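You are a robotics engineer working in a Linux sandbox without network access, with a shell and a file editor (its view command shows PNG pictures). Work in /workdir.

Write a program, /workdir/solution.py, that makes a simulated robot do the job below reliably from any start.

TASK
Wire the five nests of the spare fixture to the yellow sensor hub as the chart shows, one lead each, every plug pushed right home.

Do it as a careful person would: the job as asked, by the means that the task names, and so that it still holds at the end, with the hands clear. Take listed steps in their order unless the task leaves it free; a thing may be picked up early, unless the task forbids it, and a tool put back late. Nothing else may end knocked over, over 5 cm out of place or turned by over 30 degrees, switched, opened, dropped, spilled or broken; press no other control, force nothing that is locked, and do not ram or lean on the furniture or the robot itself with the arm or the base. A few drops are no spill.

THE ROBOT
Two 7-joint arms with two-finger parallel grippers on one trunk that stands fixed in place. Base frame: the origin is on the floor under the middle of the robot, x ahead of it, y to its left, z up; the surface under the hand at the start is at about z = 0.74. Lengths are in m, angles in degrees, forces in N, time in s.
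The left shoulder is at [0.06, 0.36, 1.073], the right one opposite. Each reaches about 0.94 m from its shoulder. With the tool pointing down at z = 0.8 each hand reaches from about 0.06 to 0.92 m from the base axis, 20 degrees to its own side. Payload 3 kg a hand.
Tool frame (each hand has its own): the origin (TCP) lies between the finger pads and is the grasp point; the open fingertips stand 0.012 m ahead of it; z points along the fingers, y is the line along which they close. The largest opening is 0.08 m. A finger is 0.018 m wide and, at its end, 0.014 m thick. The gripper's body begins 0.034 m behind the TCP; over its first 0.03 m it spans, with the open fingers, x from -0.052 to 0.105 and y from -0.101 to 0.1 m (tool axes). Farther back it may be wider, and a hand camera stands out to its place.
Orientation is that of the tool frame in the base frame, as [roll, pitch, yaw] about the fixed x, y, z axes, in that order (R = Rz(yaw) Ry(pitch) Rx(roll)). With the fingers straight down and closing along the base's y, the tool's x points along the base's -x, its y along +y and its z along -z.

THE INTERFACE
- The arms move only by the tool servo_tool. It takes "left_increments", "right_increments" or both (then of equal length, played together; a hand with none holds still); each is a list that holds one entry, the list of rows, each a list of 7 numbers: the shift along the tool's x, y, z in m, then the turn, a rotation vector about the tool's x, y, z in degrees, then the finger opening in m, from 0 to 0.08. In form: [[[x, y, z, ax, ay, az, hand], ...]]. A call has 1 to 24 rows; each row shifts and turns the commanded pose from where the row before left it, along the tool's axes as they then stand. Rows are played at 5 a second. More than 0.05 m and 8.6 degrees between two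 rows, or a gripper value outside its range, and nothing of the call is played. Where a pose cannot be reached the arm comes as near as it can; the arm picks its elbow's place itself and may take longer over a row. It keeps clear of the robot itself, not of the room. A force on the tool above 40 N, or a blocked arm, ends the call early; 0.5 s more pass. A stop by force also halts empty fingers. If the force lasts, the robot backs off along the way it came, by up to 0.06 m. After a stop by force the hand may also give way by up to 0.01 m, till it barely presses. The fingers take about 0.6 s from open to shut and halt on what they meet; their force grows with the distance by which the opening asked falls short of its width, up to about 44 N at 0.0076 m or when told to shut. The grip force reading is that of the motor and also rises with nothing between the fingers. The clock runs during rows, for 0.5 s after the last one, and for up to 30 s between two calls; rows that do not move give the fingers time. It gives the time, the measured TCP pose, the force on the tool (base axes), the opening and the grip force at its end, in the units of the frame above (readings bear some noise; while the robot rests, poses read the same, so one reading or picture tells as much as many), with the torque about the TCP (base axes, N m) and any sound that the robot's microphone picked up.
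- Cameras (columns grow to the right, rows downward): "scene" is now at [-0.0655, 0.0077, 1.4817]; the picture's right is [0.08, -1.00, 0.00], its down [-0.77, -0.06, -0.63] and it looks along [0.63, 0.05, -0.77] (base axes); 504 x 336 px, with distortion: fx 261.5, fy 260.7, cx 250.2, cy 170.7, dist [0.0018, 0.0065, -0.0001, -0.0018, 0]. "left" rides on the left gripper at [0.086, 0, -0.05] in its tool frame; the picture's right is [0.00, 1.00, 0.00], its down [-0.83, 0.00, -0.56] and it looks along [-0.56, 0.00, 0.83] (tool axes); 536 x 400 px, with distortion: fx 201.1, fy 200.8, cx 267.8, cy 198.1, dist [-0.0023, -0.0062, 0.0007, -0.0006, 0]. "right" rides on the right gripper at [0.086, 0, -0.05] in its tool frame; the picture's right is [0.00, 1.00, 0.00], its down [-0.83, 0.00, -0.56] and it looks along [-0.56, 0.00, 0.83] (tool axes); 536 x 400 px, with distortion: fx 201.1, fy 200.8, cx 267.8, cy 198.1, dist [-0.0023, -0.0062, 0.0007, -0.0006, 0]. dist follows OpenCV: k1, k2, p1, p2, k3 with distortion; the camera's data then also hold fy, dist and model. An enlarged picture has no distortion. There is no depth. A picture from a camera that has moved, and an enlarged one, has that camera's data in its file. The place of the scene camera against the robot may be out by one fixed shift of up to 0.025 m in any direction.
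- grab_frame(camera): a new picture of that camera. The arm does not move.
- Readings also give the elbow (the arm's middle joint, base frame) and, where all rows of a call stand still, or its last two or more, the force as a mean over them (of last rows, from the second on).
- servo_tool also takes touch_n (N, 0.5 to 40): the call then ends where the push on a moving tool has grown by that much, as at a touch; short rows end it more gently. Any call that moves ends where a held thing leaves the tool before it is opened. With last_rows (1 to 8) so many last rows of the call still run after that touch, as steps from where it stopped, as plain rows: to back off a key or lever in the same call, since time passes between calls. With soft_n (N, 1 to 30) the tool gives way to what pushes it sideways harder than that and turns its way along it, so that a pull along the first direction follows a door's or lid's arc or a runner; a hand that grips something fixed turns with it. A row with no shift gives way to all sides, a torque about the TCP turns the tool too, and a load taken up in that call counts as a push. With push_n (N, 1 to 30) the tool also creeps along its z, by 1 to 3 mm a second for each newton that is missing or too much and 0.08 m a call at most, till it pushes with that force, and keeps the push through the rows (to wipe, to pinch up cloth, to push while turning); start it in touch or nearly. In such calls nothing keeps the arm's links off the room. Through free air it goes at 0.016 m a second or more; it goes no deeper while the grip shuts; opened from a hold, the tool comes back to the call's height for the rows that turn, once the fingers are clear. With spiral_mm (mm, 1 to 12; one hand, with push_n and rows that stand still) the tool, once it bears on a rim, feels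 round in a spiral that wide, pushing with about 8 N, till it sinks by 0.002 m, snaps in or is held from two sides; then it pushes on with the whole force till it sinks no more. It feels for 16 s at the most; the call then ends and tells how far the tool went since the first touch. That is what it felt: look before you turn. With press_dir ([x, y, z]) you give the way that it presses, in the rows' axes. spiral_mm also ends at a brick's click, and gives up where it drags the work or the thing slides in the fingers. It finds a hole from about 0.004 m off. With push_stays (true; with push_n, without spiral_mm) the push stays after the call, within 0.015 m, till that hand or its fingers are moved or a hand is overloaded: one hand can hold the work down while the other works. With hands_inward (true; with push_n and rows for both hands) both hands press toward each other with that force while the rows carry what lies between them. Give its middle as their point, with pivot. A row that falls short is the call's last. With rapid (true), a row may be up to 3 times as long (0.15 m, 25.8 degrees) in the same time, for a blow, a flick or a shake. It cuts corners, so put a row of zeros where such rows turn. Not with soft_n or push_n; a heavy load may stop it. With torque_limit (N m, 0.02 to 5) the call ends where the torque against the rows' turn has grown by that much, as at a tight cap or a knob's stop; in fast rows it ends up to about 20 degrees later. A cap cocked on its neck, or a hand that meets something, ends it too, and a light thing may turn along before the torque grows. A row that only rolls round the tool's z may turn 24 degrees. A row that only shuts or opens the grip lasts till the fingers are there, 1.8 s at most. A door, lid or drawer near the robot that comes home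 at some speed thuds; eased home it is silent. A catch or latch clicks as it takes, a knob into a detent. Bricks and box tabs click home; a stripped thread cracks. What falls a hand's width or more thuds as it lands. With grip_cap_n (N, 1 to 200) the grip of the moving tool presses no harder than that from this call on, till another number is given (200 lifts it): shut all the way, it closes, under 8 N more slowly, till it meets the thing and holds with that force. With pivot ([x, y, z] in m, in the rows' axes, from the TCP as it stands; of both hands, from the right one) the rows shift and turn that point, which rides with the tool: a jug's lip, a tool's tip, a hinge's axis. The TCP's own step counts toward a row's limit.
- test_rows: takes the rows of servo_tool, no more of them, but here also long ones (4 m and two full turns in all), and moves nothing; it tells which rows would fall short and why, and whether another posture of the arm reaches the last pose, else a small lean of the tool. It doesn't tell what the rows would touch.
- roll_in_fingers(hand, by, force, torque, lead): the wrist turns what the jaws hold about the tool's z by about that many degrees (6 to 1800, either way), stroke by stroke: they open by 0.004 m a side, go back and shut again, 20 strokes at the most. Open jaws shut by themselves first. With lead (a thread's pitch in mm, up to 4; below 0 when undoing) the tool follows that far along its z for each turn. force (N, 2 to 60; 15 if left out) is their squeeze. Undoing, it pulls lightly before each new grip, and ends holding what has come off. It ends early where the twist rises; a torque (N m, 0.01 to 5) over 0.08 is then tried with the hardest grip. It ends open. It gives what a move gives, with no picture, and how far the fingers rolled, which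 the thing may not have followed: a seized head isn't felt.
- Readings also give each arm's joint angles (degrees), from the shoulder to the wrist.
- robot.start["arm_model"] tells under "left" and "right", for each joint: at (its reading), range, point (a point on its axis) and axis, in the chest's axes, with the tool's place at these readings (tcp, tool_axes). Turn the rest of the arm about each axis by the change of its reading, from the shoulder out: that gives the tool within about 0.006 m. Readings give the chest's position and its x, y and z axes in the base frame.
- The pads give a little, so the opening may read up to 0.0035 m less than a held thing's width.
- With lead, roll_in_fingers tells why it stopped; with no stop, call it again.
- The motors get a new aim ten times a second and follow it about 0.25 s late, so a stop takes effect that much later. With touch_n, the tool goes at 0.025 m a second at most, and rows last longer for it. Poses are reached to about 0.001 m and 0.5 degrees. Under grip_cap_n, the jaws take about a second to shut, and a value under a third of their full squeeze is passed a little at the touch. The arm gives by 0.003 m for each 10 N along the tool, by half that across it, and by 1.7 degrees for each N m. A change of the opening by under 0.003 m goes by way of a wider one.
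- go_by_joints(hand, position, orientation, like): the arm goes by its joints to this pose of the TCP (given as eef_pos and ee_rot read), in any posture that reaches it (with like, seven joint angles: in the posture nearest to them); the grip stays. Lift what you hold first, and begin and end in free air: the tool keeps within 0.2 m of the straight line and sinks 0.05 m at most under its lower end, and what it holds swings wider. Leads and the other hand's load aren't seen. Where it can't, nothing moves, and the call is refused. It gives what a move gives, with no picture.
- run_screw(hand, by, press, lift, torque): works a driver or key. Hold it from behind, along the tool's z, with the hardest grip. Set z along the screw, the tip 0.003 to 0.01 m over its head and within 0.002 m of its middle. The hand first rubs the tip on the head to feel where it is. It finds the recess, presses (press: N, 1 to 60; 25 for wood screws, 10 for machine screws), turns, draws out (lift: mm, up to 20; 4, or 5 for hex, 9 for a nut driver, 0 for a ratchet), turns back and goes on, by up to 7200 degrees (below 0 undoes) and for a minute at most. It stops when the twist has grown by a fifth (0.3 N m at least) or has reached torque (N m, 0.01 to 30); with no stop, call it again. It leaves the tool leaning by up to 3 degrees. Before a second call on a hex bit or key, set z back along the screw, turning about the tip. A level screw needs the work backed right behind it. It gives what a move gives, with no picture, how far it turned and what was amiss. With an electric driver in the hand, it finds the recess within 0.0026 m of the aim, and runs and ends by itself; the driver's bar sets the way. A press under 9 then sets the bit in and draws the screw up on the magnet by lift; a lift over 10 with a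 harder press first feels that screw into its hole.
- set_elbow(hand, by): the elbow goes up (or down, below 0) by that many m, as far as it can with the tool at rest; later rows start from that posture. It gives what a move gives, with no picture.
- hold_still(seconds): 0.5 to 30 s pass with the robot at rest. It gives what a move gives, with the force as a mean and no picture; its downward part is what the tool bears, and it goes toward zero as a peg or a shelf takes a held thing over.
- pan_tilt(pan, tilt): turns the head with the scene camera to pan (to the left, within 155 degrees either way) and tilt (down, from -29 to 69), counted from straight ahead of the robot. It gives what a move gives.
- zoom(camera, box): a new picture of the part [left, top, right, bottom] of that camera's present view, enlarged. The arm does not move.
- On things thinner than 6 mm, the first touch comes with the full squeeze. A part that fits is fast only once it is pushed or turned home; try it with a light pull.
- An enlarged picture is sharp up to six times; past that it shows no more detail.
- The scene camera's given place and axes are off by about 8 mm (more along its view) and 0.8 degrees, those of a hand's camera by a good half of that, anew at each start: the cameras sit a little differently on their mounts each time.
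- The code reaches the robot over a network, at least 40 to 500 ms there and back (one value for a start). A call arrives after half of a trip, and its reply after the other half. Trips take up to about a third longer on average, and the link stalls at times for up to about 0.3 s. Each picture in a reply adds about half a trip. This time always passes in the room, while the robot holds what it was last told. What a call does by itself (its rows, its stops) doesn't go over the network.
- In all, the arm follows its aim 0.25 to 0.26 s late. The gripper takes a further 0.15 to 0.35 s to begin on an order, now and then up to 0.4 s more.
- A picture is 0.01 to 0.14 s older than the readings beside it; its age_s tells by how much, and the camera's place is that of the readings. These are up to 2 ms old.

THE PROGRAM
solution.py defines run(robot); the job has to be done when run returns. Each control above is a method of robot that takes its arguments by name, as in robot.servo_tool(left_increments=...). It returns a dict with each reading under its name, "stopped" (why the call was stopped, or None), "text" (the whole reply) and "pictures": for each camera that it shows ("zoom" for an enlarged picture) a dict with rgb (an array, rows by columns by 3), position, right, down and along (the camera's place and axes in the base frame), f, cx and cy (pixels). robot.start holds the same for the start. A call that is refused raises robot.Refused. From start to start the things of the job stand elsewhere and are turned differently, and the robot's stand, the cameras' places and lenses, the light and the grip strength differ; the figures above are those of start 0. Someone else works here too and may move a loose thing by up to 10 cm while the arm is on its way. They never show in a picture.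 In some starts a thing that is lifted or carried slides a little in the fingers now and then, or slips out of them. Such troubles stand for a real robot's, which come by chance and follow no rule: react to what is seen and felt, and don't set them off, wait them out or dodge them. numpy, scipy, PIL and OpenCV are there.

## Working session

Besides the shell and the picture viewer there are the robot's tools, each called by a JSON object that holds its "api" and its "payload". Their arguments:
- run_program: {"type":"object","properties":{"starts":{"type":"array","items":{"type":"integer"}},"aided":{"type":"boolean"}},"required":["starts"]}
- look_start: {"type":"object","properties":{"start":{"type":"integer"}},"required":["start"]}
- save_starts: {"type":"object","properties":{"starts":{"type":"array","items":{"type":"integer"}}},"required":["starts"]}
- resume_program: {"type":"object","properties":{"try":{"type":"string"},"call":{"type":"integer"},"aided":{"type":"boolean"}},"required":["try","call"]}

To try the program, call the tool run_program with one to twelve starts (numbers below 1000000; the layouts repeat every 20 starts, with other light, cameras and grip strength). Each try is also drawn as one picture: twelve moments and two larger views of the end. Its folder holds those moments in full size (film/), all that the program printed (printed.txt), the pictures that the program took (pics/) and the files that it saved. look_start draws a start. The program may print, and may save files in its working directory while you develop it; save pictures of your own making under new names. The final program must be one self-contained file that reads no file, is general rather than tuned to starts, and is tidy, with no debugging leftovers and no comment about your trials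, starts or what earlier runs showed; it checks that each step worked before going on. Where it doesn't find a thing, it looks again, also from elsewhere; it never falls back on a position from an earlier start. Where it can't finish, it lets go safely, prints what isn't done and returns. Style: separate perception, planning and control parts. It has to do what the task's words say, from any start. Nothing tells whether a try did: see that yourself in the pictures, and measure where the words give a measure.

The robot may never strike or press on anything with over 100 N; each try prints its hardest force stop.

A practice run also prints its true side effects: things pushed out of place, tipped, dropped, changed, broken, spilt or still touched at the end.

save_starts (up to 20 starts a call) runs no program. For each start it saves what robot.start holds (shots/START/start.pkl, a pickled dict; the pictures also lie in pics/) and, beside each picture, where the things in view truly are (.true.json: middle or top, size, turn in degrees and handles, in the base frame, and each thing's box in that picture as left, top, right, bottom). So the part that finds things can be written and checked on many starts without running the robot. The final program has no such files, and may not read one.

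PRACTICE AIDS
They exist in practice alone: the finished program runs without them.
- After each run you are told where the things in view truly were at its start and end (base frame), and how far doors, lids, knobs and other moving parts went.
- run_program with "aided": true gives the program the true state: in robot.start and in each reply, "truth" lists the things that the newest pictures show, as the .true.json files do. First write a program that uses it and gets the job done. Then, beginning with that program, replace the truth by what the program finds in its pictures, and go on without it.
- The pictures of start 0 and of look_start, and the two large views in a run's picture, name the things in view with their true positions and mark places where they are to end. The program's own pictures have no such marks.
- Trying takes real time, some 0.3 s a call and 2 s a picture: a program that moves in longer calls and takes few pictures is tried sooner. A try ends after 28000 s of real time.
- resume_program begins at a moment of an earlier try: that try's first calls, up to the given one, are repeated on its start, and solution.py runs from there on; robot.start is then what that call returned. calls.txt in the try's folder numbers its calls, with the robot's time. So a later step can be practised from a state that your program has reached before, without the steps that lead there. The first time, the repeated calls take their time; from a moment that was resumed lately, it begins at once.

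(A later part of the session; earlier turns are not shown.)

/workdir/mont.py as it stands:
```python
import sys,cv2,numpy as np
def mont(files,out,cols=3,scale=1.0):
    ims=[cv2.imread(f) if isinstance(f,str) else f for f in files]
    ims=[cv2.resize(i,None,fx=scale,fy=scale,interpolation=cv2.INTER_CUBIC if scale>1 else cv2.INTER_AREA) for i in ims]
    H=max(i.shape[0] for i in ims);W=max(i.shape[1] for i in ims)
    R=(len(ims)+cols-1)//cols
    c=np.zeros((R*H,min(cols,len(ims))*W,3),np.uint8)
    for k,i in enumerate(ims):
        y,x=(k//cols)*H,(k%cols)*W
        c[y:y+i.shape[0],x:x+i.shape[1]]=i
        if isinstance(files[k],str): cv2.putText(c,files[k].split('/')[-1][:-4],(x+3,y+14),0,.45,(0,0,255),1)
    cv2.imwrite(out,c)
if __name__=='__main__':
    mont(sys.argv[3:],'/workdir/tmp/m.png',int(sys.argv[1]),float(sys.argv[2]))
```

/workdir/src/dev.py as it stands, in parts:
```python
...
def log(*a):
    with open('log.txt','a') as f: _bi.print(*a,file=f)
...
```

```bash
cd /workdir && cat > show.sh <<'EOF'
#!/bin/bash
# show.sh RUN FROM TO : compact log between two call numbers
awk -v a=$2 -v b=$3 '/^#/{n=substr($1,2)+0} n>=a&&n<=b' runs/$1/log.txt | sed -e 's/; the commanded pose is now the measured one//' -e "s/'//g" | cut -c1-${4:-190}
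EOF
chmod +x show.sh; for s in 0 4 8 13; do echo "== $s"; grep -E 'CAL|BENCH|PRINT|pop|thud|HELD|CABLE|REFUSED|out of reach|other arm' runs/016_start$s/log.txt | cut -c1-170 | uniq; done
```

```text
== 0
 CAL ([[518.5, 10.2, 774.3], [433.6, 20.0, 774.2]], {'left': ([2.8, -3.6, 1.9], [-0.01, -0.24, 0.7]), 'right': ([4.3, -0.9, 0.3], [0.1, -0.28, 0.01])}) [10, 10, 10, 10, 9
 BENCH [[707.5, 279.0, 740.0], [850.3, -133.6, 740.0]] [-22.0, -0.3, 0.2]
 HELD 0076 right [4.2, 0.5, 11.0] slant 30.2 tilt 2 true [3.2, 0.3, 12.0] tilt 2
 HELD 0118 left [3.8, 0.2, 10.2] slant 23.4 tilt 5 true [3.9, 0.2, 10.6] tilt 2
 HELD 0130 left [5.8, 0.3, 9.5] slant 29.1 tilt 2 true [3.8, 0.2, 10.2] tilt 0
 HELD 0152 right [2.6, 0.2, 12.5] slant 24.2 tilt 3 true [2.9, 0.0, 12.3] tilt 2
 HELD 0209 right [5.5, 0.0, 9.3] slant 29.7 tilt 1 true [6.0, -0.1, 9.0] tilt 4
 HELD 0233 left [3.1, 0.4, 8.9] slant 22.0 tilt 7 true [2.6, -0.4, 8.6] tilt 3
 HELD 0243 right [5.7, 0.1, 9.2] slant 29.4 tilt 2 true [5.7, -0.4, 9.7] tilt 5
 HELD 0265 left [2.5, 0.3, 8.9] slant 25.0 tilt 2 true [2.3, 0.5, 8.6] tilt 2
PRINT nest 4 to hub B: from close by, the plug is gone or has no room round it
 HELD 0330 left [4.7, 0.4, 14.4] slant 26.5 tilt 2 true [4.8, 0.3, 14.9] tilt 2
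 HELD 0374 right [5.9, -0.1, 10.9] slant 24.8 tilt 5 true [5.5, -0.4, 10.6] tilt 2
PRINT nest 4 to hub B: a move ended early: stopped in row 10 (right hand): the held thing left the tool; the commanded pose is now the measured one
 HELD 0410 right [3.7, 0.1, 11.2] slant 25.0 tilt 4 true [4.0, -0.2, 11.3] tilt 3
 HELD 0422 right [3.8, 0.1, 11.1] slant 24.7 tilt 3 true [4.0, -0.2, 11.4] tilt 1
 HELD 0443 left [4.4, 0.3, 14.6] slant 26.4 tilt 1 true [5.1, 0.2, 14.4] tilt 0
 HELD 0498 right [5.8, 0.2, 10.8] slant 30.2 tilt 1 true [3.9, 0.2, 11.7] tilt 1
 HELD 0536 left [5.1, 0.1, 10.6] slant 23.6 tilt 5 true [5.2, -0.3, 10.5] tilt 2
 HELD 0548 left [4.9, 0.2, 10.5] slant 25.7 tilt 2 true [4.4, 0.1, 10.9] tilt 1
 HELD 0569 right [3.9, 0.1, 11.5] slant 26.4 tilt 1 true [3.7, -0.6, 11.7] tilt 1
PRINT nest 5 to hub C: from close by, the plug is gone or has no room round it
 CABLE 0611 90 [535.6, -320.0, 740.0] ([524.9, -325.2, 744.1], [608.7, -267.6, 745.1])
 HELD 0672 left [2.4, 0.5, 13.1] slant 24.6 tilt 5 true [2.9, 0.3, 13.5] tilt 4
 HELD 0710 right [5.0, -0.0, 9.4] slant 30.8 tilt 2 true [6.0, -0.1, 8.2] tilt 7
 HELD 0722 right [6.1, 0.2, 8.9] slant 33.3 tilt 6 true [5.9, -0.3, 8.4] tilt 9
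 HELD 0743 left [1.9, 0.3, 15.3] slant 24.6 tilt 3 true [2.3, 0.4, 15.7] tilt 3
== 4
 CAL ([[567.7, -90.7, 773.4], [482.5, -80.7, 773.4]], {'left': ([5.6, -3.1, 3.0], [-0.03, -0.17, 0.16]), 'right': ([-1.1, 4.8, -2.6], [-0.05, -0.48, 0.01])}) [10, 10, 10,
 BENCH [[918.0, 256.8, 740.0], [774.4, -161.9, 740.0]] [11.0, -21.0, 18.8]
PRINT nest 3 to hub E: the caught plug does not lie well in the fingers
 HELD 0105 right [-6.6, -0.8, 15.9] slant 25.1 tilt 9 true [-8.1, -1.2, 16.4] tilt 9
PRINT nest 3 to hub E: the caught plug does not lie well in the fingers
 HELD 0122 right [4.1, -0.3, 10.7] slant 26.4 tilt 3 true [2.7, -0.1, 11.1] tilt 2
 HELD 0166 left [4.5, 0.1, 9.5] slant 24.5 tilt 5 true [3.6, -0.4, 9.9] tilt 2
 HELD 0178 left [4.2, -0.0, 9.4] slant 27.1 tilt 0 true [4.1, 0.3, 9.0] tilt 0
   TEXT left hand out of reach, approached as far as the arm can: row 5 (row 5: the arm is stretched; short by 0.022 m and 0.0 degrees)
 HELD 0201 right [4.3, -0.1, 10.6] slant 26.5 tilt 1 true [3.2, -0.1, 10.5] tilt 1
 HELD 0255 right [4.4, -0.3, 11.3] slant 26.9 tilt 2 true [3.0, -0.5, 12.1] tilt 1
 HELD 0299 left [6.3, 0.2, 10.6] slant 28.7 tilt 1 true [5.0, -0.2, 10.2] tilt 1
 HELD 0309 right [4.6, -0.2, 11.2] slant 27.2 tilt 1 true [3.8, -0.5, 11.5] tilt 1
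 HELD 0330 left [6.1, -0.0, 10.6] slant 29.6 tilt 2 true [4.6, 0.5, 10.9] tilt 1
 HELD 0386 left [2.8, 0.2, 12.0] slant 25.3 tilt 4 true [1.4, 0.5, 12.6] tilt 3
 HELD 0430 right [6.9, -0.2, 11.0] slant 27.4 tilt 2 true [5.2, 0.3, 11.0] tilt 1
 HELD 0442 right [7.3, -0.2, 10.9] slant 28.8 tilt 2 true [5.1, -0.3, 11.0] tilt 1
 HELD 0463 left [2.0, -0.0, 12.2] slant 25.4 tilt 2 true [1.2, -0.1, 12.2] tilt 1
 HELD 0516 right [4.4, -0.2, 11.0] slant 24.9 tilt 4 true [3.2, 0.3, 11.3] tilt 3
 HELD 0558 left [-1.4, 0.2, 12.1] slant 23.8 tilt 5 true [-2.3, -0.5, 11.2] tilt 3
 HELD 0570 left [-0.9, 0.0, 11.8] slant 25.3 tilt 2 true [-2.0, -0.2, 11.8] tilt 2
 HELD 0592 right [4.9, -0.2, 10.8] slant 25.8 tilt 2 true [2.9, -0.2, 11.1] tilt 2
 CABLE 0623 55 [648.5, -352.0, 740.0] ([570.9, -345.1, 746.3], [683.8, -283.3, 782.5])
 HELD 0684 left [8.4, 0.3, 11.9] slant 43.6 tilt 15 true [-4.3, 1.1, 17.5] tilt 13
PRINT nest 5 to hub C: the caught plug does not lie well in the fingers
 HELD 0701 left [9.9, 0.2, 10.7] slant 45.1 tilt 16 true [-4.2, 0.8, 16.8] tilt 13
PRINT nest 5 to hub C: the caught plug does not lie well in the fingers
 HELD 0718 left [8.8, 0.1, 11.2] slant 44.1 tilt 15 true [-5.5, 0.9, 17.0] tilt 12
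PRINT nest 5 to hub C: the caught plug does not lie well in the fingers
 HELD 0735 left [-4.4, 0.3, 16.2] slant 17.2 tilt 12 true [-4.8, 0.4, 15.5] tilt 12
PRINT nest 5 to hub C: the caught plug does not lie well in the fingers
 HELD 0752 left [1.5, 0.2, 15.4] slant 32.3 tilt 4 true [-4.3, 0.6, 16.3] tilt 13
 HELD 0796 right [-1.9, 0.1, 6.3] slant -2.0 tilt 31 true [-3.2, 0.5, 6.6] tilt 34
PRINT nest 5 to hub C: the caught plug does not lie well in the fingers
 HELD 0831 right [5.8, -0.0, 5.0] slant 5.9 tilt 23 true [-5.9, -0.4, 6.4] tilt 37
PRINT nest 5 to hub C: the caught plug does not lie well in the fingers
PRINT nest 5 to hub C: the hanging plug is not to be seen from close by
 HELD 0875 right [5.0, -0.0, 5.4] slant 7.1 tilt 22 true [-5.1, 0.3, 6.9] tilt 34
PRINT nest 5 to hub C: the caught plug does not lie well in the fingers
 HELD 0902 right [0.7, -0.1, 7.2] slant 3.0 tilt 26 true [-0.3, 0.6, 7.2] tilt 29
PRINT nest 5 to hub C: the caught plug does not lie well in the fingers
PRINT nest 5 to hub C: the hanging plug is not to be seen from close by
PRINT nest 5 to hub C: the caught plug does not lie well in the fingers
 HELD 0979 right [0.3, 0.0, 8.4] slant 2.1 tilt 27 true [-0.6, 0.1, 7.8] tilt 31
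PRINT nest 5 to hub C: the caught plug does not lie well in the fingers
== 8
 CAL ([[567.3, 10.8, 774.5], [482.5, 20.8, 774.8]], {'left': ([-3.4, -5.9, -0.4], [0.11, -0.48, -0.31]), 'right': ([3.8, 0.2, 1.8], [0.53, 0.27, -0.48])}) [9, 10, 10, 10,
 BENCH [[767.1, 371.3, 740.0], [814.5, -70.8, 740.0]] [19.0, 3.0, -2.3]
 HELD 0074 right [3.5, 0.6, 10.9] slant 26.5 tilt 3 true [3.4, -0.1, 10.6] tilt 1
 HELD 0114 left [5.0, 0.8, 11.3] slant 23.2 tilt 6 true [4.2, -0.0, 11.6] tilt 3
 HELD 0126 left [5.2, 0.7, 11.2] slant 23.3 tilt 4 true [4.3, 0.4, 11.9] tilt 1
 HELD 0147 right [3.5, 0.7, 10.9] slant 27.4 tilt 0 true [2.7, 0.3, 11.1] tilt 0
 HELD 0200 left [6.6, 0.6, 10.5] slant 26.6 tilt 2 true [6.0, 0.3, 10.7] tilt 1
 HELD 0240 right [6.5, 0.4, 10.7] slant 25.3 tilt 4 true [5.4, -0.6, 11.2] tilt 1
   TEXT right hand out of reach, approached as far as the arm can: row 13 (row 13: the arm is stretched; short by 0.007 m and 1.0 degrees)
 HELD 0252 right [6.4, 0.6, 10.7] slant 25.3 tilt 2 true [5.3, -0.3, 11.9] tilt 1
   TEXT right hand out of reach, approached as far as the arm can: row 3 (row 3: the arm is stretched; short by 0.021 m and 0.0 degrees)
 HELD 0274 left [6.9, 0.6, 10.2] slant 28.9 tilt 2 true [6.1, -0.2, 10.9] tilt 3
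PRINT nest 4 to hub B: the hand touched something above the table
 HELD 0347 left [-0.7, 0.6, 15.1] slant 19.6 tilt 9 true [-1.0, 0.4, 15.6] tilt 8
 HELD 0391 right [3.9, 0.5, 11.3] slant 25.6 tilt 4 true [3.2, -0.4, 11.5] tilt 2
 HELD 0403 right [4.5, 0.6, 11.0] slant 23.7 tilt 4 true [3.3, -0.1, 11.3] tilt 1
   TEXT heard: pop
 HELD 0425 left [2.7, 0.8, 13.9] slant 29.2 tilt 2 true [-1.8, 0.6, 15.2] tilt 7
PRINT nest 1 to hub D: the hand touched something above the table
 HELD 0514 right [5.7, 0.4, 13.1] slant 32.0 tilt 3 true [3.9, -0.2, 14.3] tilt 4
 HELD 0538 left [0.6, 0.9, 12.3] slant 29.7 tilt 2 true [0.6, 0.0, 11.8] tilt 4
 HELD 0550 left [0.9, 0.8, 12.2] slant 30.3 tilt 3 true [0.2, 0.2, 12.5] tilt 6
 HELD 0572 right [4.8, 0.6, 13.5] slant 29.6 tilt 2 true [4.2, -0.4, 14.1] tilt 5
 HELD 0627 right [4.2, 0.4, 11.6] slant 26.6 tilt 3 true [4.1, -0.3, 11.9] tilt 2
 HELD 0649 left [2.4, 0.9, 12.7] slant 26.0 tilt 3 true [2.3, 0.1, 12.8] tilt 1
 HELD 0659 right [4.5, 0.6, 11.5] slant 26.3 tilt 1 true [3.7, -0.2, 12.3] tilt 1
 HELD 0680 left [2.2, 0.7, 12.6] slant 29.1 tilt 2 true [1.8, -0.0, 12.5] tilt 2
== 13
 CAL ([[618.6, -90.1, 773.7], [533.5, -80.1, 773.8]], {'left': ([-0.7, 1.9, -2.6], [0.67, 0.24, -0.06]), 'right': ([-0.7, 3.1, -11.1], [-0.29, -0.41, 0.22])}) [9, 10, 10,
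 BENCH [[806.7, 34.8, 740.0], [939.4, -380.2, 740.0]] [-11.0, -10.1, 9.2]
 HELD 0074 right [4.7, -0.4, 13.5] slant 27.3 tilt 2 true [4.6, -0.7, 14.2] tilt 2
PRINT nest 3 to hub E: the caught plug does not lie well in the fingers
 HELD 0152 left [5.3, 0.1, 5.4] slant 25.3 tilt 4 true [4.3, -0.0, 5.2] tilt 1
PRINT nest 3 to hub E: the caught plug does not lie well in the fingers
 HELD 0191 left [6.7, 0.1, 8.2] slant 26.2 tilt 3 true [6.3, 0.2, 8.5] tilt 1
   TEXT left hand out of reach, approached as far as the arm can: row 10 (row 10: the arm is stretched; short by 0.016 m and 2.0 degrees)
 HELD 0203 left [6.3, 0.1, 8.3] slant 27.7 tilt 0 true [6.1, 0.3, 8.3] tilt 2
   TEXT left hand out of reach, approached as far as the arm can: row 3 (row 3: the arm is stretched; short by 0.004 m and 0.0 degrees)
   TEXT left hand out of reach, approached as far as the arm can: row 8 (row 8: the arm is stretched; short by 0.009 m and 0.0 degrees)
   TEXT left hand out of reach, approached as far as the arm can: row 5 (row 5: the arm is stretched; short by 0.006 m and 0.0 degrees)
 HELD 0225 right [4.7, -0.1, 13.5] slant 27.2 tilt 0 true [4.4, -0.6, 13.4] tilt 0
PRINT nest 2 to hub A: from close by, the plug is gone or has no room round it
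 HELD 0290 left [5.4, 0.1, 10.3] slant 24.6 tilt 4 true [4.4, -0.6, 10.3] tilt 1
 HELD 0316 right [1.9, -0.3, 11.3] slant 25.5 tilt 4 true [2.0, -0.2, 11.4] tilt 3
 HELD 0328 right [2.3, -0.1, 11.0] slant 25.4 tilt 2 true [1.7, -0.3, 12.0] tilt 1
 HELD 0352 left [6.0, 0.1, 10.1] slant 28.4 tilt 1 true [4.6, 0.4, 10.3] tilt 1
 HELD 0405 left [6.9, 0.2, 10.8] slant 29.5 tilt 1 true [6.5, 0.3, 11.4] tilt 3
 HELD 0447 right [3.3, -0.3, 11.8] slant 27.7 tilt 2 true [3.6, 0.2, 12.2] tilt 1
 HELD 0459 right [4.6, -0.2, 11.0] slant 24.8 tilt 3 true [3.0, 0.1, 11.9] tilt 2
   TEXT heard: pop
   TEXT heard: thud, thud
PRINT nest 4 to hub B: the fingers did not close on the seated plug
```

```bash
cd /workdir && ./show.sh 016_start8 392 424; ./show.sh 016_start13 452 492; P=runs/016_start8/p; ls $P | grep png | awk '$1>"0385" && $1<"0440"' | tr '\n' ' '; ls runs/016_start13/p | grep png | awk '$1>"0440"' | tr '\n' ' '; ls runs/016_start4/p | grep png | awk '$1>"0600" && $1<"0840"' | grep -v steady | tr '\n' ' '
```

```text
#393 t722.3 carry  L15 [544,-218,1311] F[0,1,-1] g14.1 J[21,12,31,91,-21,23,-108] R15 [528,-304,1116] F[0,0,0] g14.2 J[57,-23,-52,128,3,66,-98]
#394 t725.9 carry  L15 [533,-136,1180] F[1,0,0] g14.1 J[21,4,25,112,-12,23,-59] R15 [532,-396,1180] F[-1,0,0] g14.2 J[62,-19,-62,109,-2,90,-127]
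#395 t729.5 carry  L15 [507,11,1145] F[-1,0,0] g14.1 J[15,-12,21,128,1,36,-20] R15 [550,-239,1147] F[0,0,-1] g14.2 J[75,3,-67,103,12,93,-148]
#396 t733.0 carry  L15 [483,160,1111] F[0,0,0] g14.1 J[3,-24,22,140,3,49,23] R15 [569,-81,1115] F[1,0,0] g14.2 J[63,30,-52,79,29,108,-168]
#397 t734.8 carry  L6 [482,158,991] F[0,0,0] g14.1 J[0,-13,26,149,-2,29,29] R6 [569,-83,994] F[0,0,0] g14.2 J[65,35,-51,91,32,94,-173]
#398 t736.3 plug_in  R5 [569,-82,935] F[0,1,0] g14.2 J[64,39,-48,94,35,88,-175]
#401 t739.2 plug_in  R6 [568,-83,849] F[0,-1,1] g14.2 J[62,46,-45,96,40,81,-178]
 HELD 0403 right [4.5, 0.6, 11.0] slant 23.7 tilt 4 true [3.3, -0.1, 11.3] tilt 1
#404 t742.0 plug_in/push_home  R4 [568,-81,828] F[0,0,0] g14.1 J[63,47,-44,99,41,75,-179]
#406 t744.6 plug_in/push_home {touch_n: 4} R5 [567,-81,818] F[1,0,-1] g14.1 J[62,48,-43,98,41,74,-179]
#407 t750.3 plug_in/push_home/press {push_n: 20, spiral_mm: 4} R8 [569,-82,802] F[0,0,1] g14.1 J[61,49,-41,98,41,72,-179]
   TEXT the right tool went since the first touch: [0.0003, -0.0001, -0.0058]
   TEXT heard: snap
   TEXT stopped in row 8 (right hand): it sank and bears again, or is held from two sides
#409 t752.9 plug_in/push_home {touch_n: 3.5} R11 [569,-82,802] F[1,0,0] g14.1 J[61,49,-41,98,41,72,-179]
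   TEXT stopped in row 5 (right hand): touch
#411 t756.1 plug_in/push_home/press {push_n: 18} R8 [570,-83,802] F[-3,-1,15] g14.1 J[60,49,-41,98,41,73,-179]
#413 t759.1 plug_in/withdraw/grip  R3 [570,-83,802] F[0,0,0] g27.6 J[60,49,-41,98,41,72,-178]
#414 t761.8 plug_in/withdraw {touch_n: 6} R8 [596,-82,822] F[-1,0,-1] g27.6 J[57,49,-40,92,39,76,-177]
#415 t764.8 plug_in/withdraw {touch_n: 6} R19 [602,-82,853] F[-2,3,-2] g27.6 J[58,47,-42,91,38,79,-176]
   TEXT stopped in row 10 (right hand): touch
#417 t768.0 plug_in/withdraw/park/rise  R8 [603,-83,1031] F[0,-1,0] g27.6 J[59,35,-48,83,30,96,-170]
   TEXT heard: pop
#418 t774.0 plug_in/withdraw/park  R23 [456,-504,1099] F[0,1,0] g80.0 J[40,-39,-51,136,-30,73,-84]
#420 t777.0 plug_in  L7 [481,74,936] F[1,0,0] g14.1 J[-11,1,43,144,-55,18,83]
#423 t779.9 plug_in  L6 [481,73,850] F[0,0,0] g14.1 J[-5,19,36,138,-89,23,111]
 HELD 0425 left [2.7, 0.8, 13.9] slant 29.2 tilt 2 true [-1.8, 0.6, 15.2] tilt 7
#452 t863.4 carry  L15 [535,58,1112] F[1,-1,0] g14.1 J[82,-7,-46,121,-18,52,45] R15 [619,-183,1114] F[0,0,-1] g14.3 J[50,33,-50,74,26,110,-178]
#453 t865.3 carry  L6 [534,57,987] F[0,-1,0] g14.1 J[80,5,-46,131,-8,32,40] R6 [620,-183,993] F[0,0,0] g14.3 J[52,37,-48,87,28,95,-181]
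#454 t867.0 plug_in  R5 [620,-182,936] F[-1,-1,-1] g14.3 J[51,40,-46,90,30,90,-182]
#457 t870.3 plug_in  R6 [620,-183,847] F[0,0,0] g14.3 J[49,48,-42,92,35,82,-185]
 HELD 0459 right [4.6, -0.2, 11.0] slant 24.8 tilt 3 true [3.0, 0.1, 11.9] tilt 2
#460 t873.7 plug_in/push_home  R4 [619,-185,829] F[0,0,0] g14.3 J[50,48,-42,95,36,77,-186]
#462 t876.8 plug_in/push_home {touch_n: 4} R6 [620,-184,816] F[0,0,0] g14.3 J[49,49,-41,94,36,76,-186]
#463 t882.0 plug_in/push_home/press {push_n: 20, spiral_mm: 4} R8 [620,-183,802] F[-1,0,2] g14.3 J[48,51,-39,93,36,75,-186]
   TEXT the right tool went since the first touch: [0.0007, 0.0004, -0.0061]
   TEXT heard: snap
   TEXT stopped in row 8 (right hand): it sank and bears again, or is held from two sides
#465 t884.9 plug_in/push_home {touch_n: 3.5} R11 [620,-183,802] F[1,0,-1] g14.3 J[48,50,-39,93,36,75,-186]
   TEXT stopped in row 4 (right hand): touch
#467 t888.3 plug_in/push_home/press {push_n: 18} R8 [621,-183,802] F[-7,-1,18] g14.3 J[47,51,-39,93,36,76,-186]
#469 t892.0 plug_in/withdraw/grip  R3 [621,-183,802] F[0,1,1] g28.0 J[47,50,-39,93,36,75,-185]
#470 t894.8 plug_in/withdraw {touch_n: 6} R8 [649,-183,820] F[-1,1,-2] g28.0 J[44,52,-38,85,34,79,-184]
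#471 t897.8 plug_in/withdraw {touch_n: 6} R19 [655,-180,851] F[-1,1,-2] g28.0 J[44,50,-39,84,33,82,-183]
   TEXT stopped in row 9 (right hand): touch
#473 t901.5 plug_in/withdraw/park/rise  R8 [657,-184,1031] F[0,0,0] g28.0 J[44,39,-44,74,27,101,-179]
   TEXT heard: pop
#474 t905.5 plug_in/withdraw/park  R23 [556,-348,1066] F[-2,-3,0] g80.0 J[69,-2,-66,118,-3,75,-130]
   TEXT heard: thud, thud
   TEXT stopped in row 13 (left hand): the held thing left the tool
#477 t908.9 unplug/park/rise  L2 [535,57,1030] F[1,0,0] g0.0 J[80,0,-46,128,-14,39,43]
#478 t915.0 unplug/park  L23 [450,500,1100] F[0,0,0] g79.6 J[57,-58,-58,135,-46,86,-70]
#479 t918.1 unplug  R12 [654,-183,1036] F[0,0,1] g35.8 J[42,40,-42,72,27,104,-178]
#480 t920.8 unplug  R10 [655,-182,897] F[0,2,0] g35.8 J[43,48,-40,81,32,90,-182]
#482 t926.0 unplug {touch_n: 8} R13 [656,-185,836] F[0,0,0] g35.8 J[42,53,-38,81,34,85,-183]
#483 t929.2 unplug {touch_n: 8} R10 [621,-185,802] F[0,0,0] g35.8 J[45,51,-37,91,34,77,-185]
#484 t931.1 unplug/grip  R3 [621,-185,801] F[0,0,0] g0.0 J[45,51,-37,91,34,77,-185]
#485 t932.8 unplug/withdraw/grip  R3 [621,-185,801] F[0,0,1] g28.1 J[45,51,-37,91,34,77,-185]
#486 t935.6 unplug/withdraw {touch_n: 6} R8 [648,-186,828] F[1,-1,0] g28.1 J[43,53,-38,83,34,83,-184]
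#487 t941.2 unplug/withdraw {touch_n: 6} R19 [670,-185,918] F[0,-1,1] g28.1 J[41,49,-39,75,30,93,-181]
#488 t942.9 unplug/withdraw/park/rise  R5 [669,-186,1030] F[0,1,0] g28.1 J[40,43,-42,67,28,106,-179]
#489 t948.8 unplug/withdraw/park  R23 [451,-502,1099] F[0,0,0] g80.0 J[37,-38,-48,137,-30,72,-85]
PRINT nest 4 to hub B: the fingers did not close on the seated plug
#491 t951.1 unplug/park  L2 [450,499,1100] F[0,0,0] g79.6 J[57,-59,-58,135,-47,86,-69]
#492 t956.9 unplug  R23 [656,-184,1039] F[0,0,1] g36.1 J[43,40,-44,72,28,104,-179]
0386_catch-steady_plug_right.png 0391_catch-in_fingers_right.png 0400_plug_in-in_fingers_right.png 0403_plug_in-in_fingers_right.png 0422_plug_in-in_fingers_left.png 0425_plug_in-in_fingers_left.png 0440_catch-steady_plug_right.png 0442_catch-steady_plug_right.png 0447_catch-in_fingers_right.png 0456_plug_in-in_fingers_right.png 0459_plug_in-in_fingers_right.png 0609_pick-table_views_scene.png 0610_pick-table_views_scene.png 0613_pick-lay_out_anew_right.png 0616_pick-lay_out_anew_right.png 0620_pick-lay_out_anew_right.png 0623_pick-lay_out_anew_right.png 0646_pick-table_views_scene.png 0647_pick-table_views_scene.png 0652_pick-take_plug_right.png 0672_catch_left.png 0684_catch-in_fingers_left.png 0689_catch_left.png 0701_catch-in_fingers_left.png 0706_catch_left.png 0718_catch-in_fingers_left.png 0723_catch_left.png 0735_catch-in_fingers_left.png 0740_catch_left.png 0752_catch-in_fingers_left.png 0762_catch_right.png 0796_catch-in_fingers_right.png 0801_catch_right.png 0831_catch-in_fingers_right.png 0836_catch_right.png 
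```

```bash
cd /workdir && A=runs/016_start8/p; B=runs/016_start13/p; C=runs/016_start4/p; python3 mont.py 4 0.85 $A/0391*.png $A/0400*.png $A/0403*.png $A/0425*.png $B/0447*.png $B/0456*.png $B/0459*.png $C/0646*.png $C/0647*.png $C/0672*.png $C/0684*.png $C/0762*.png $C/0796*.png $C/0609*.png $C/0610*.png $C/0652*.png; cat runs/016_start13/calls.txt | sed -n 468,475p
```

```text
468 889.5 s hold_still
469 892.0 s servo_tool
470 894.8 s servo_tool
471 897.8 s servo_tool
472 899.0 s hold_still
473 901.5 s servo_tool
474 905.5 s servo_tool
475 906.7 s hold_still
```

View /workdir/tmp/m.png

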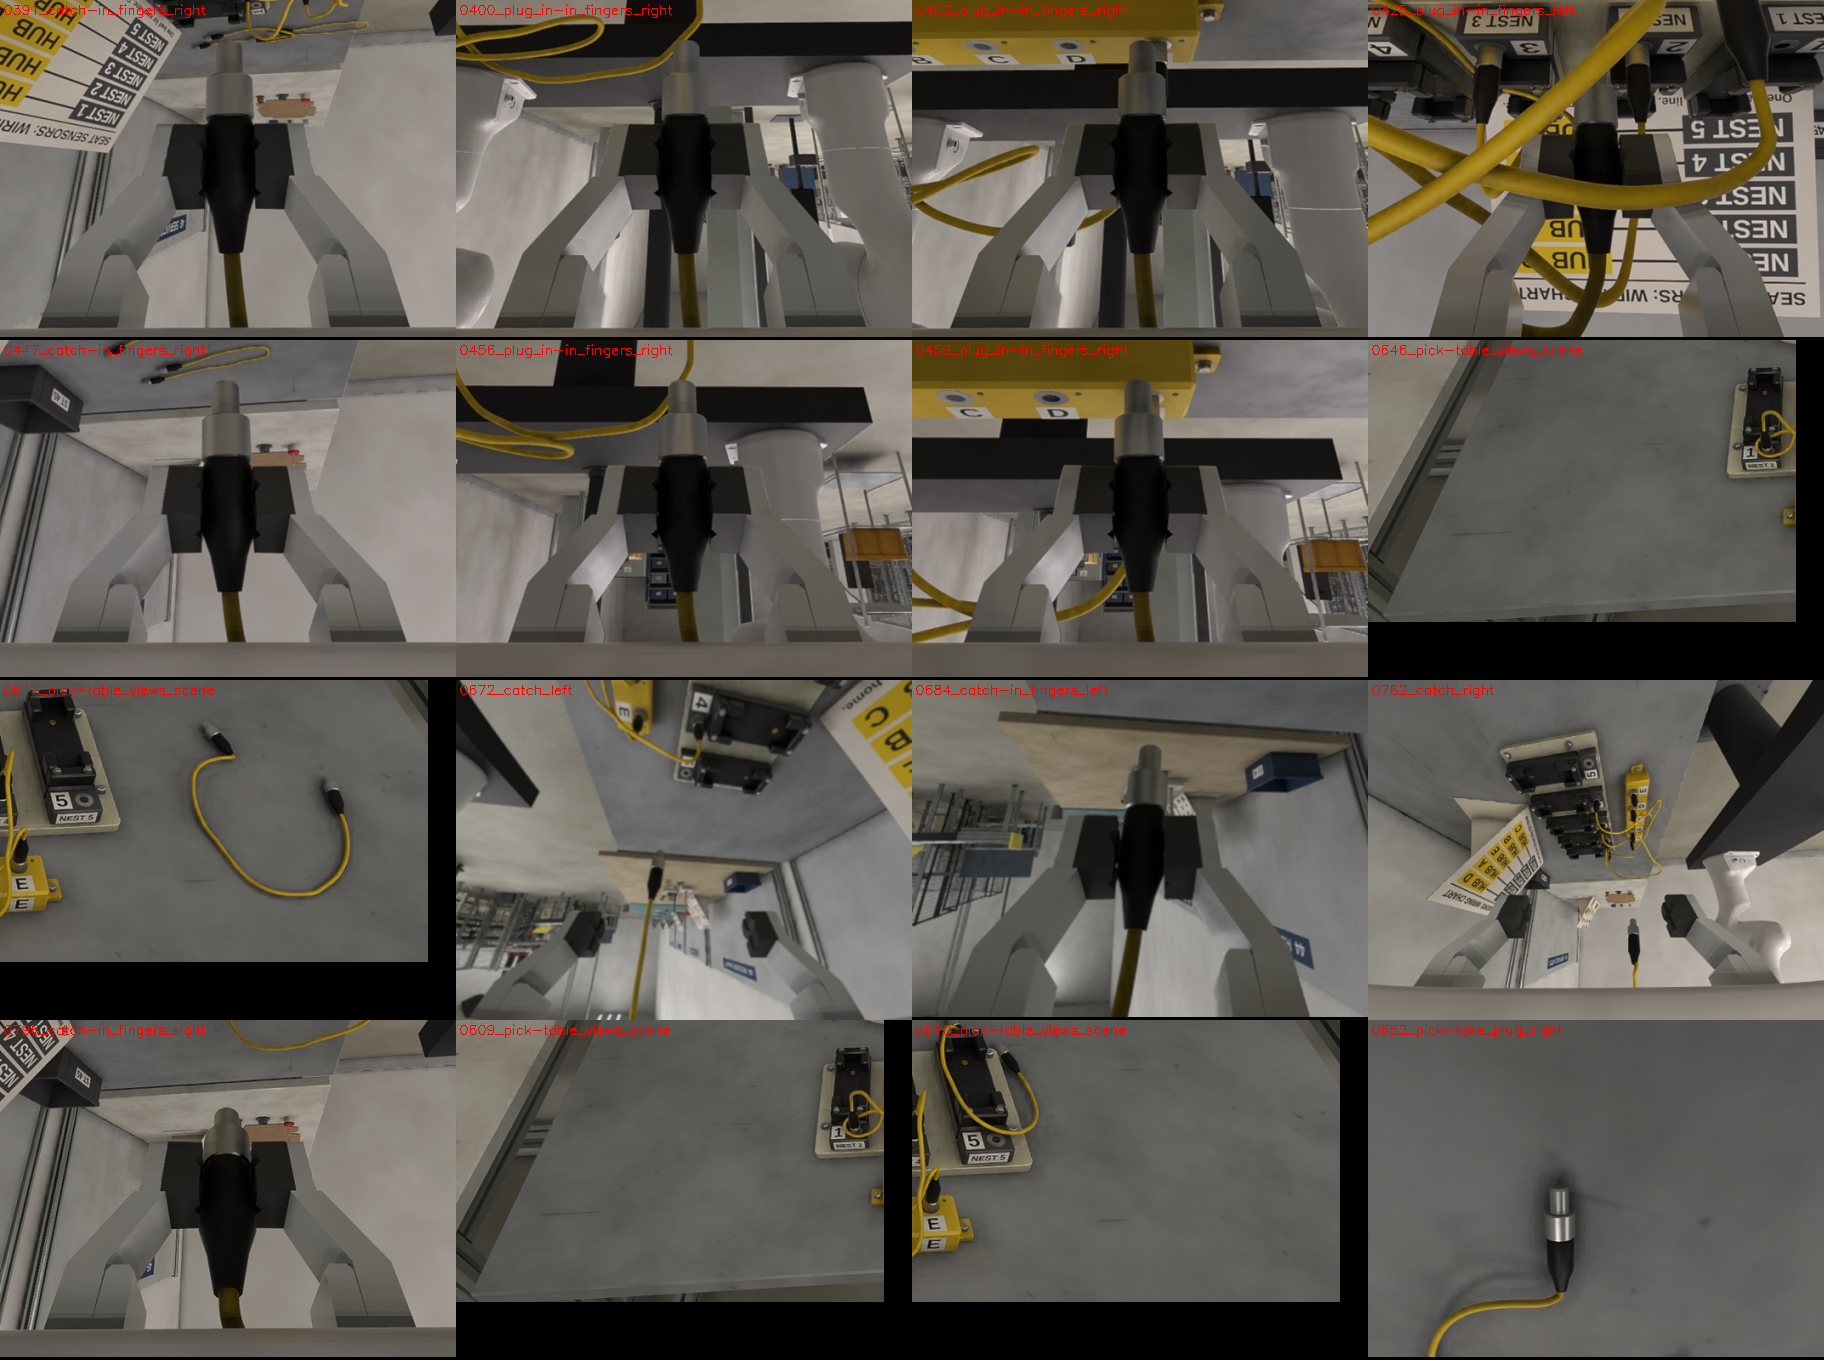

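```bash
cd /workdir && ls runs/014_start0/p/*.png | sed 's/.*\///' | awk '$1<"0100"' | tr '\n' ' '; P=runs/014_start0/p; python3 mont.py 3 1.2 $P/0060*.png $P/0062*.png $P/0069*.png $P/0081*.png $P/0084*.png $P/0035*.png; ls runs/016_start13/film runs/016_start8/film
```

```text
0003_plugs_right.png 0008_plugs_right.png 0015_plugs_scene.png 0019_plugs_scene.png 0023_catch-hanging-plugs_left.png 0024_catch-hanging-plugs_left.png 0027_catch-hanging-plugs_left.png 0028_catch-hanging-plugs_left.png 0029_catch-plugs_left.png 0032_catch-plugs_left.png 0034_catch-plugs_left.png 0035_plugs_scene.png 0037_plugs_scene.png 0039_plugs_scene.png 0042_plugs_scene.png 0046_catch-hanging-plugs_right.png 0047_catch-hanging-plugs_right.png 0050_catch-hanging-plugs_right.png 0051_catch-hanging-plugs_right.png 0052_catch-plugs_right.png 0055_catch-plugs_right.png 0057_catch-plugs_right.png 0058_plugs_scene.png 0060_plugs_scene.png 0062_plugs_scene.png 0064_inhand-plugs_left.png 0066_inhand-plugs_right.png 0069_plugs_scene.png 0070_plugs_left.png 0075_plugs_left.png 0081_plugs_scene.png 0084_plugs_scene.png 0085_plugs_right.png 0090_plugs_right.png 0095_plugs_scene.png 0096_plugs_scene.png 0098_plugs_left.png runs/016_start13/film:
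00_0s.png
01_44s.png
02_83s.png
03_148s.png
04_238s.png
05_332s.png
06_511s.png
07_665s.png
08_822s.png
09_1018s.png
10_1190s.png
11_1421s.png

runs/016_start8/film:
00_0s.png
01_40s.png
02_92s.png
03_144s.png
04_204s.png
05_294s.png
06_459s.png
07_638s.png
08_794s.png
09_932s.png
10_1157s.png
11_1305s.png
```

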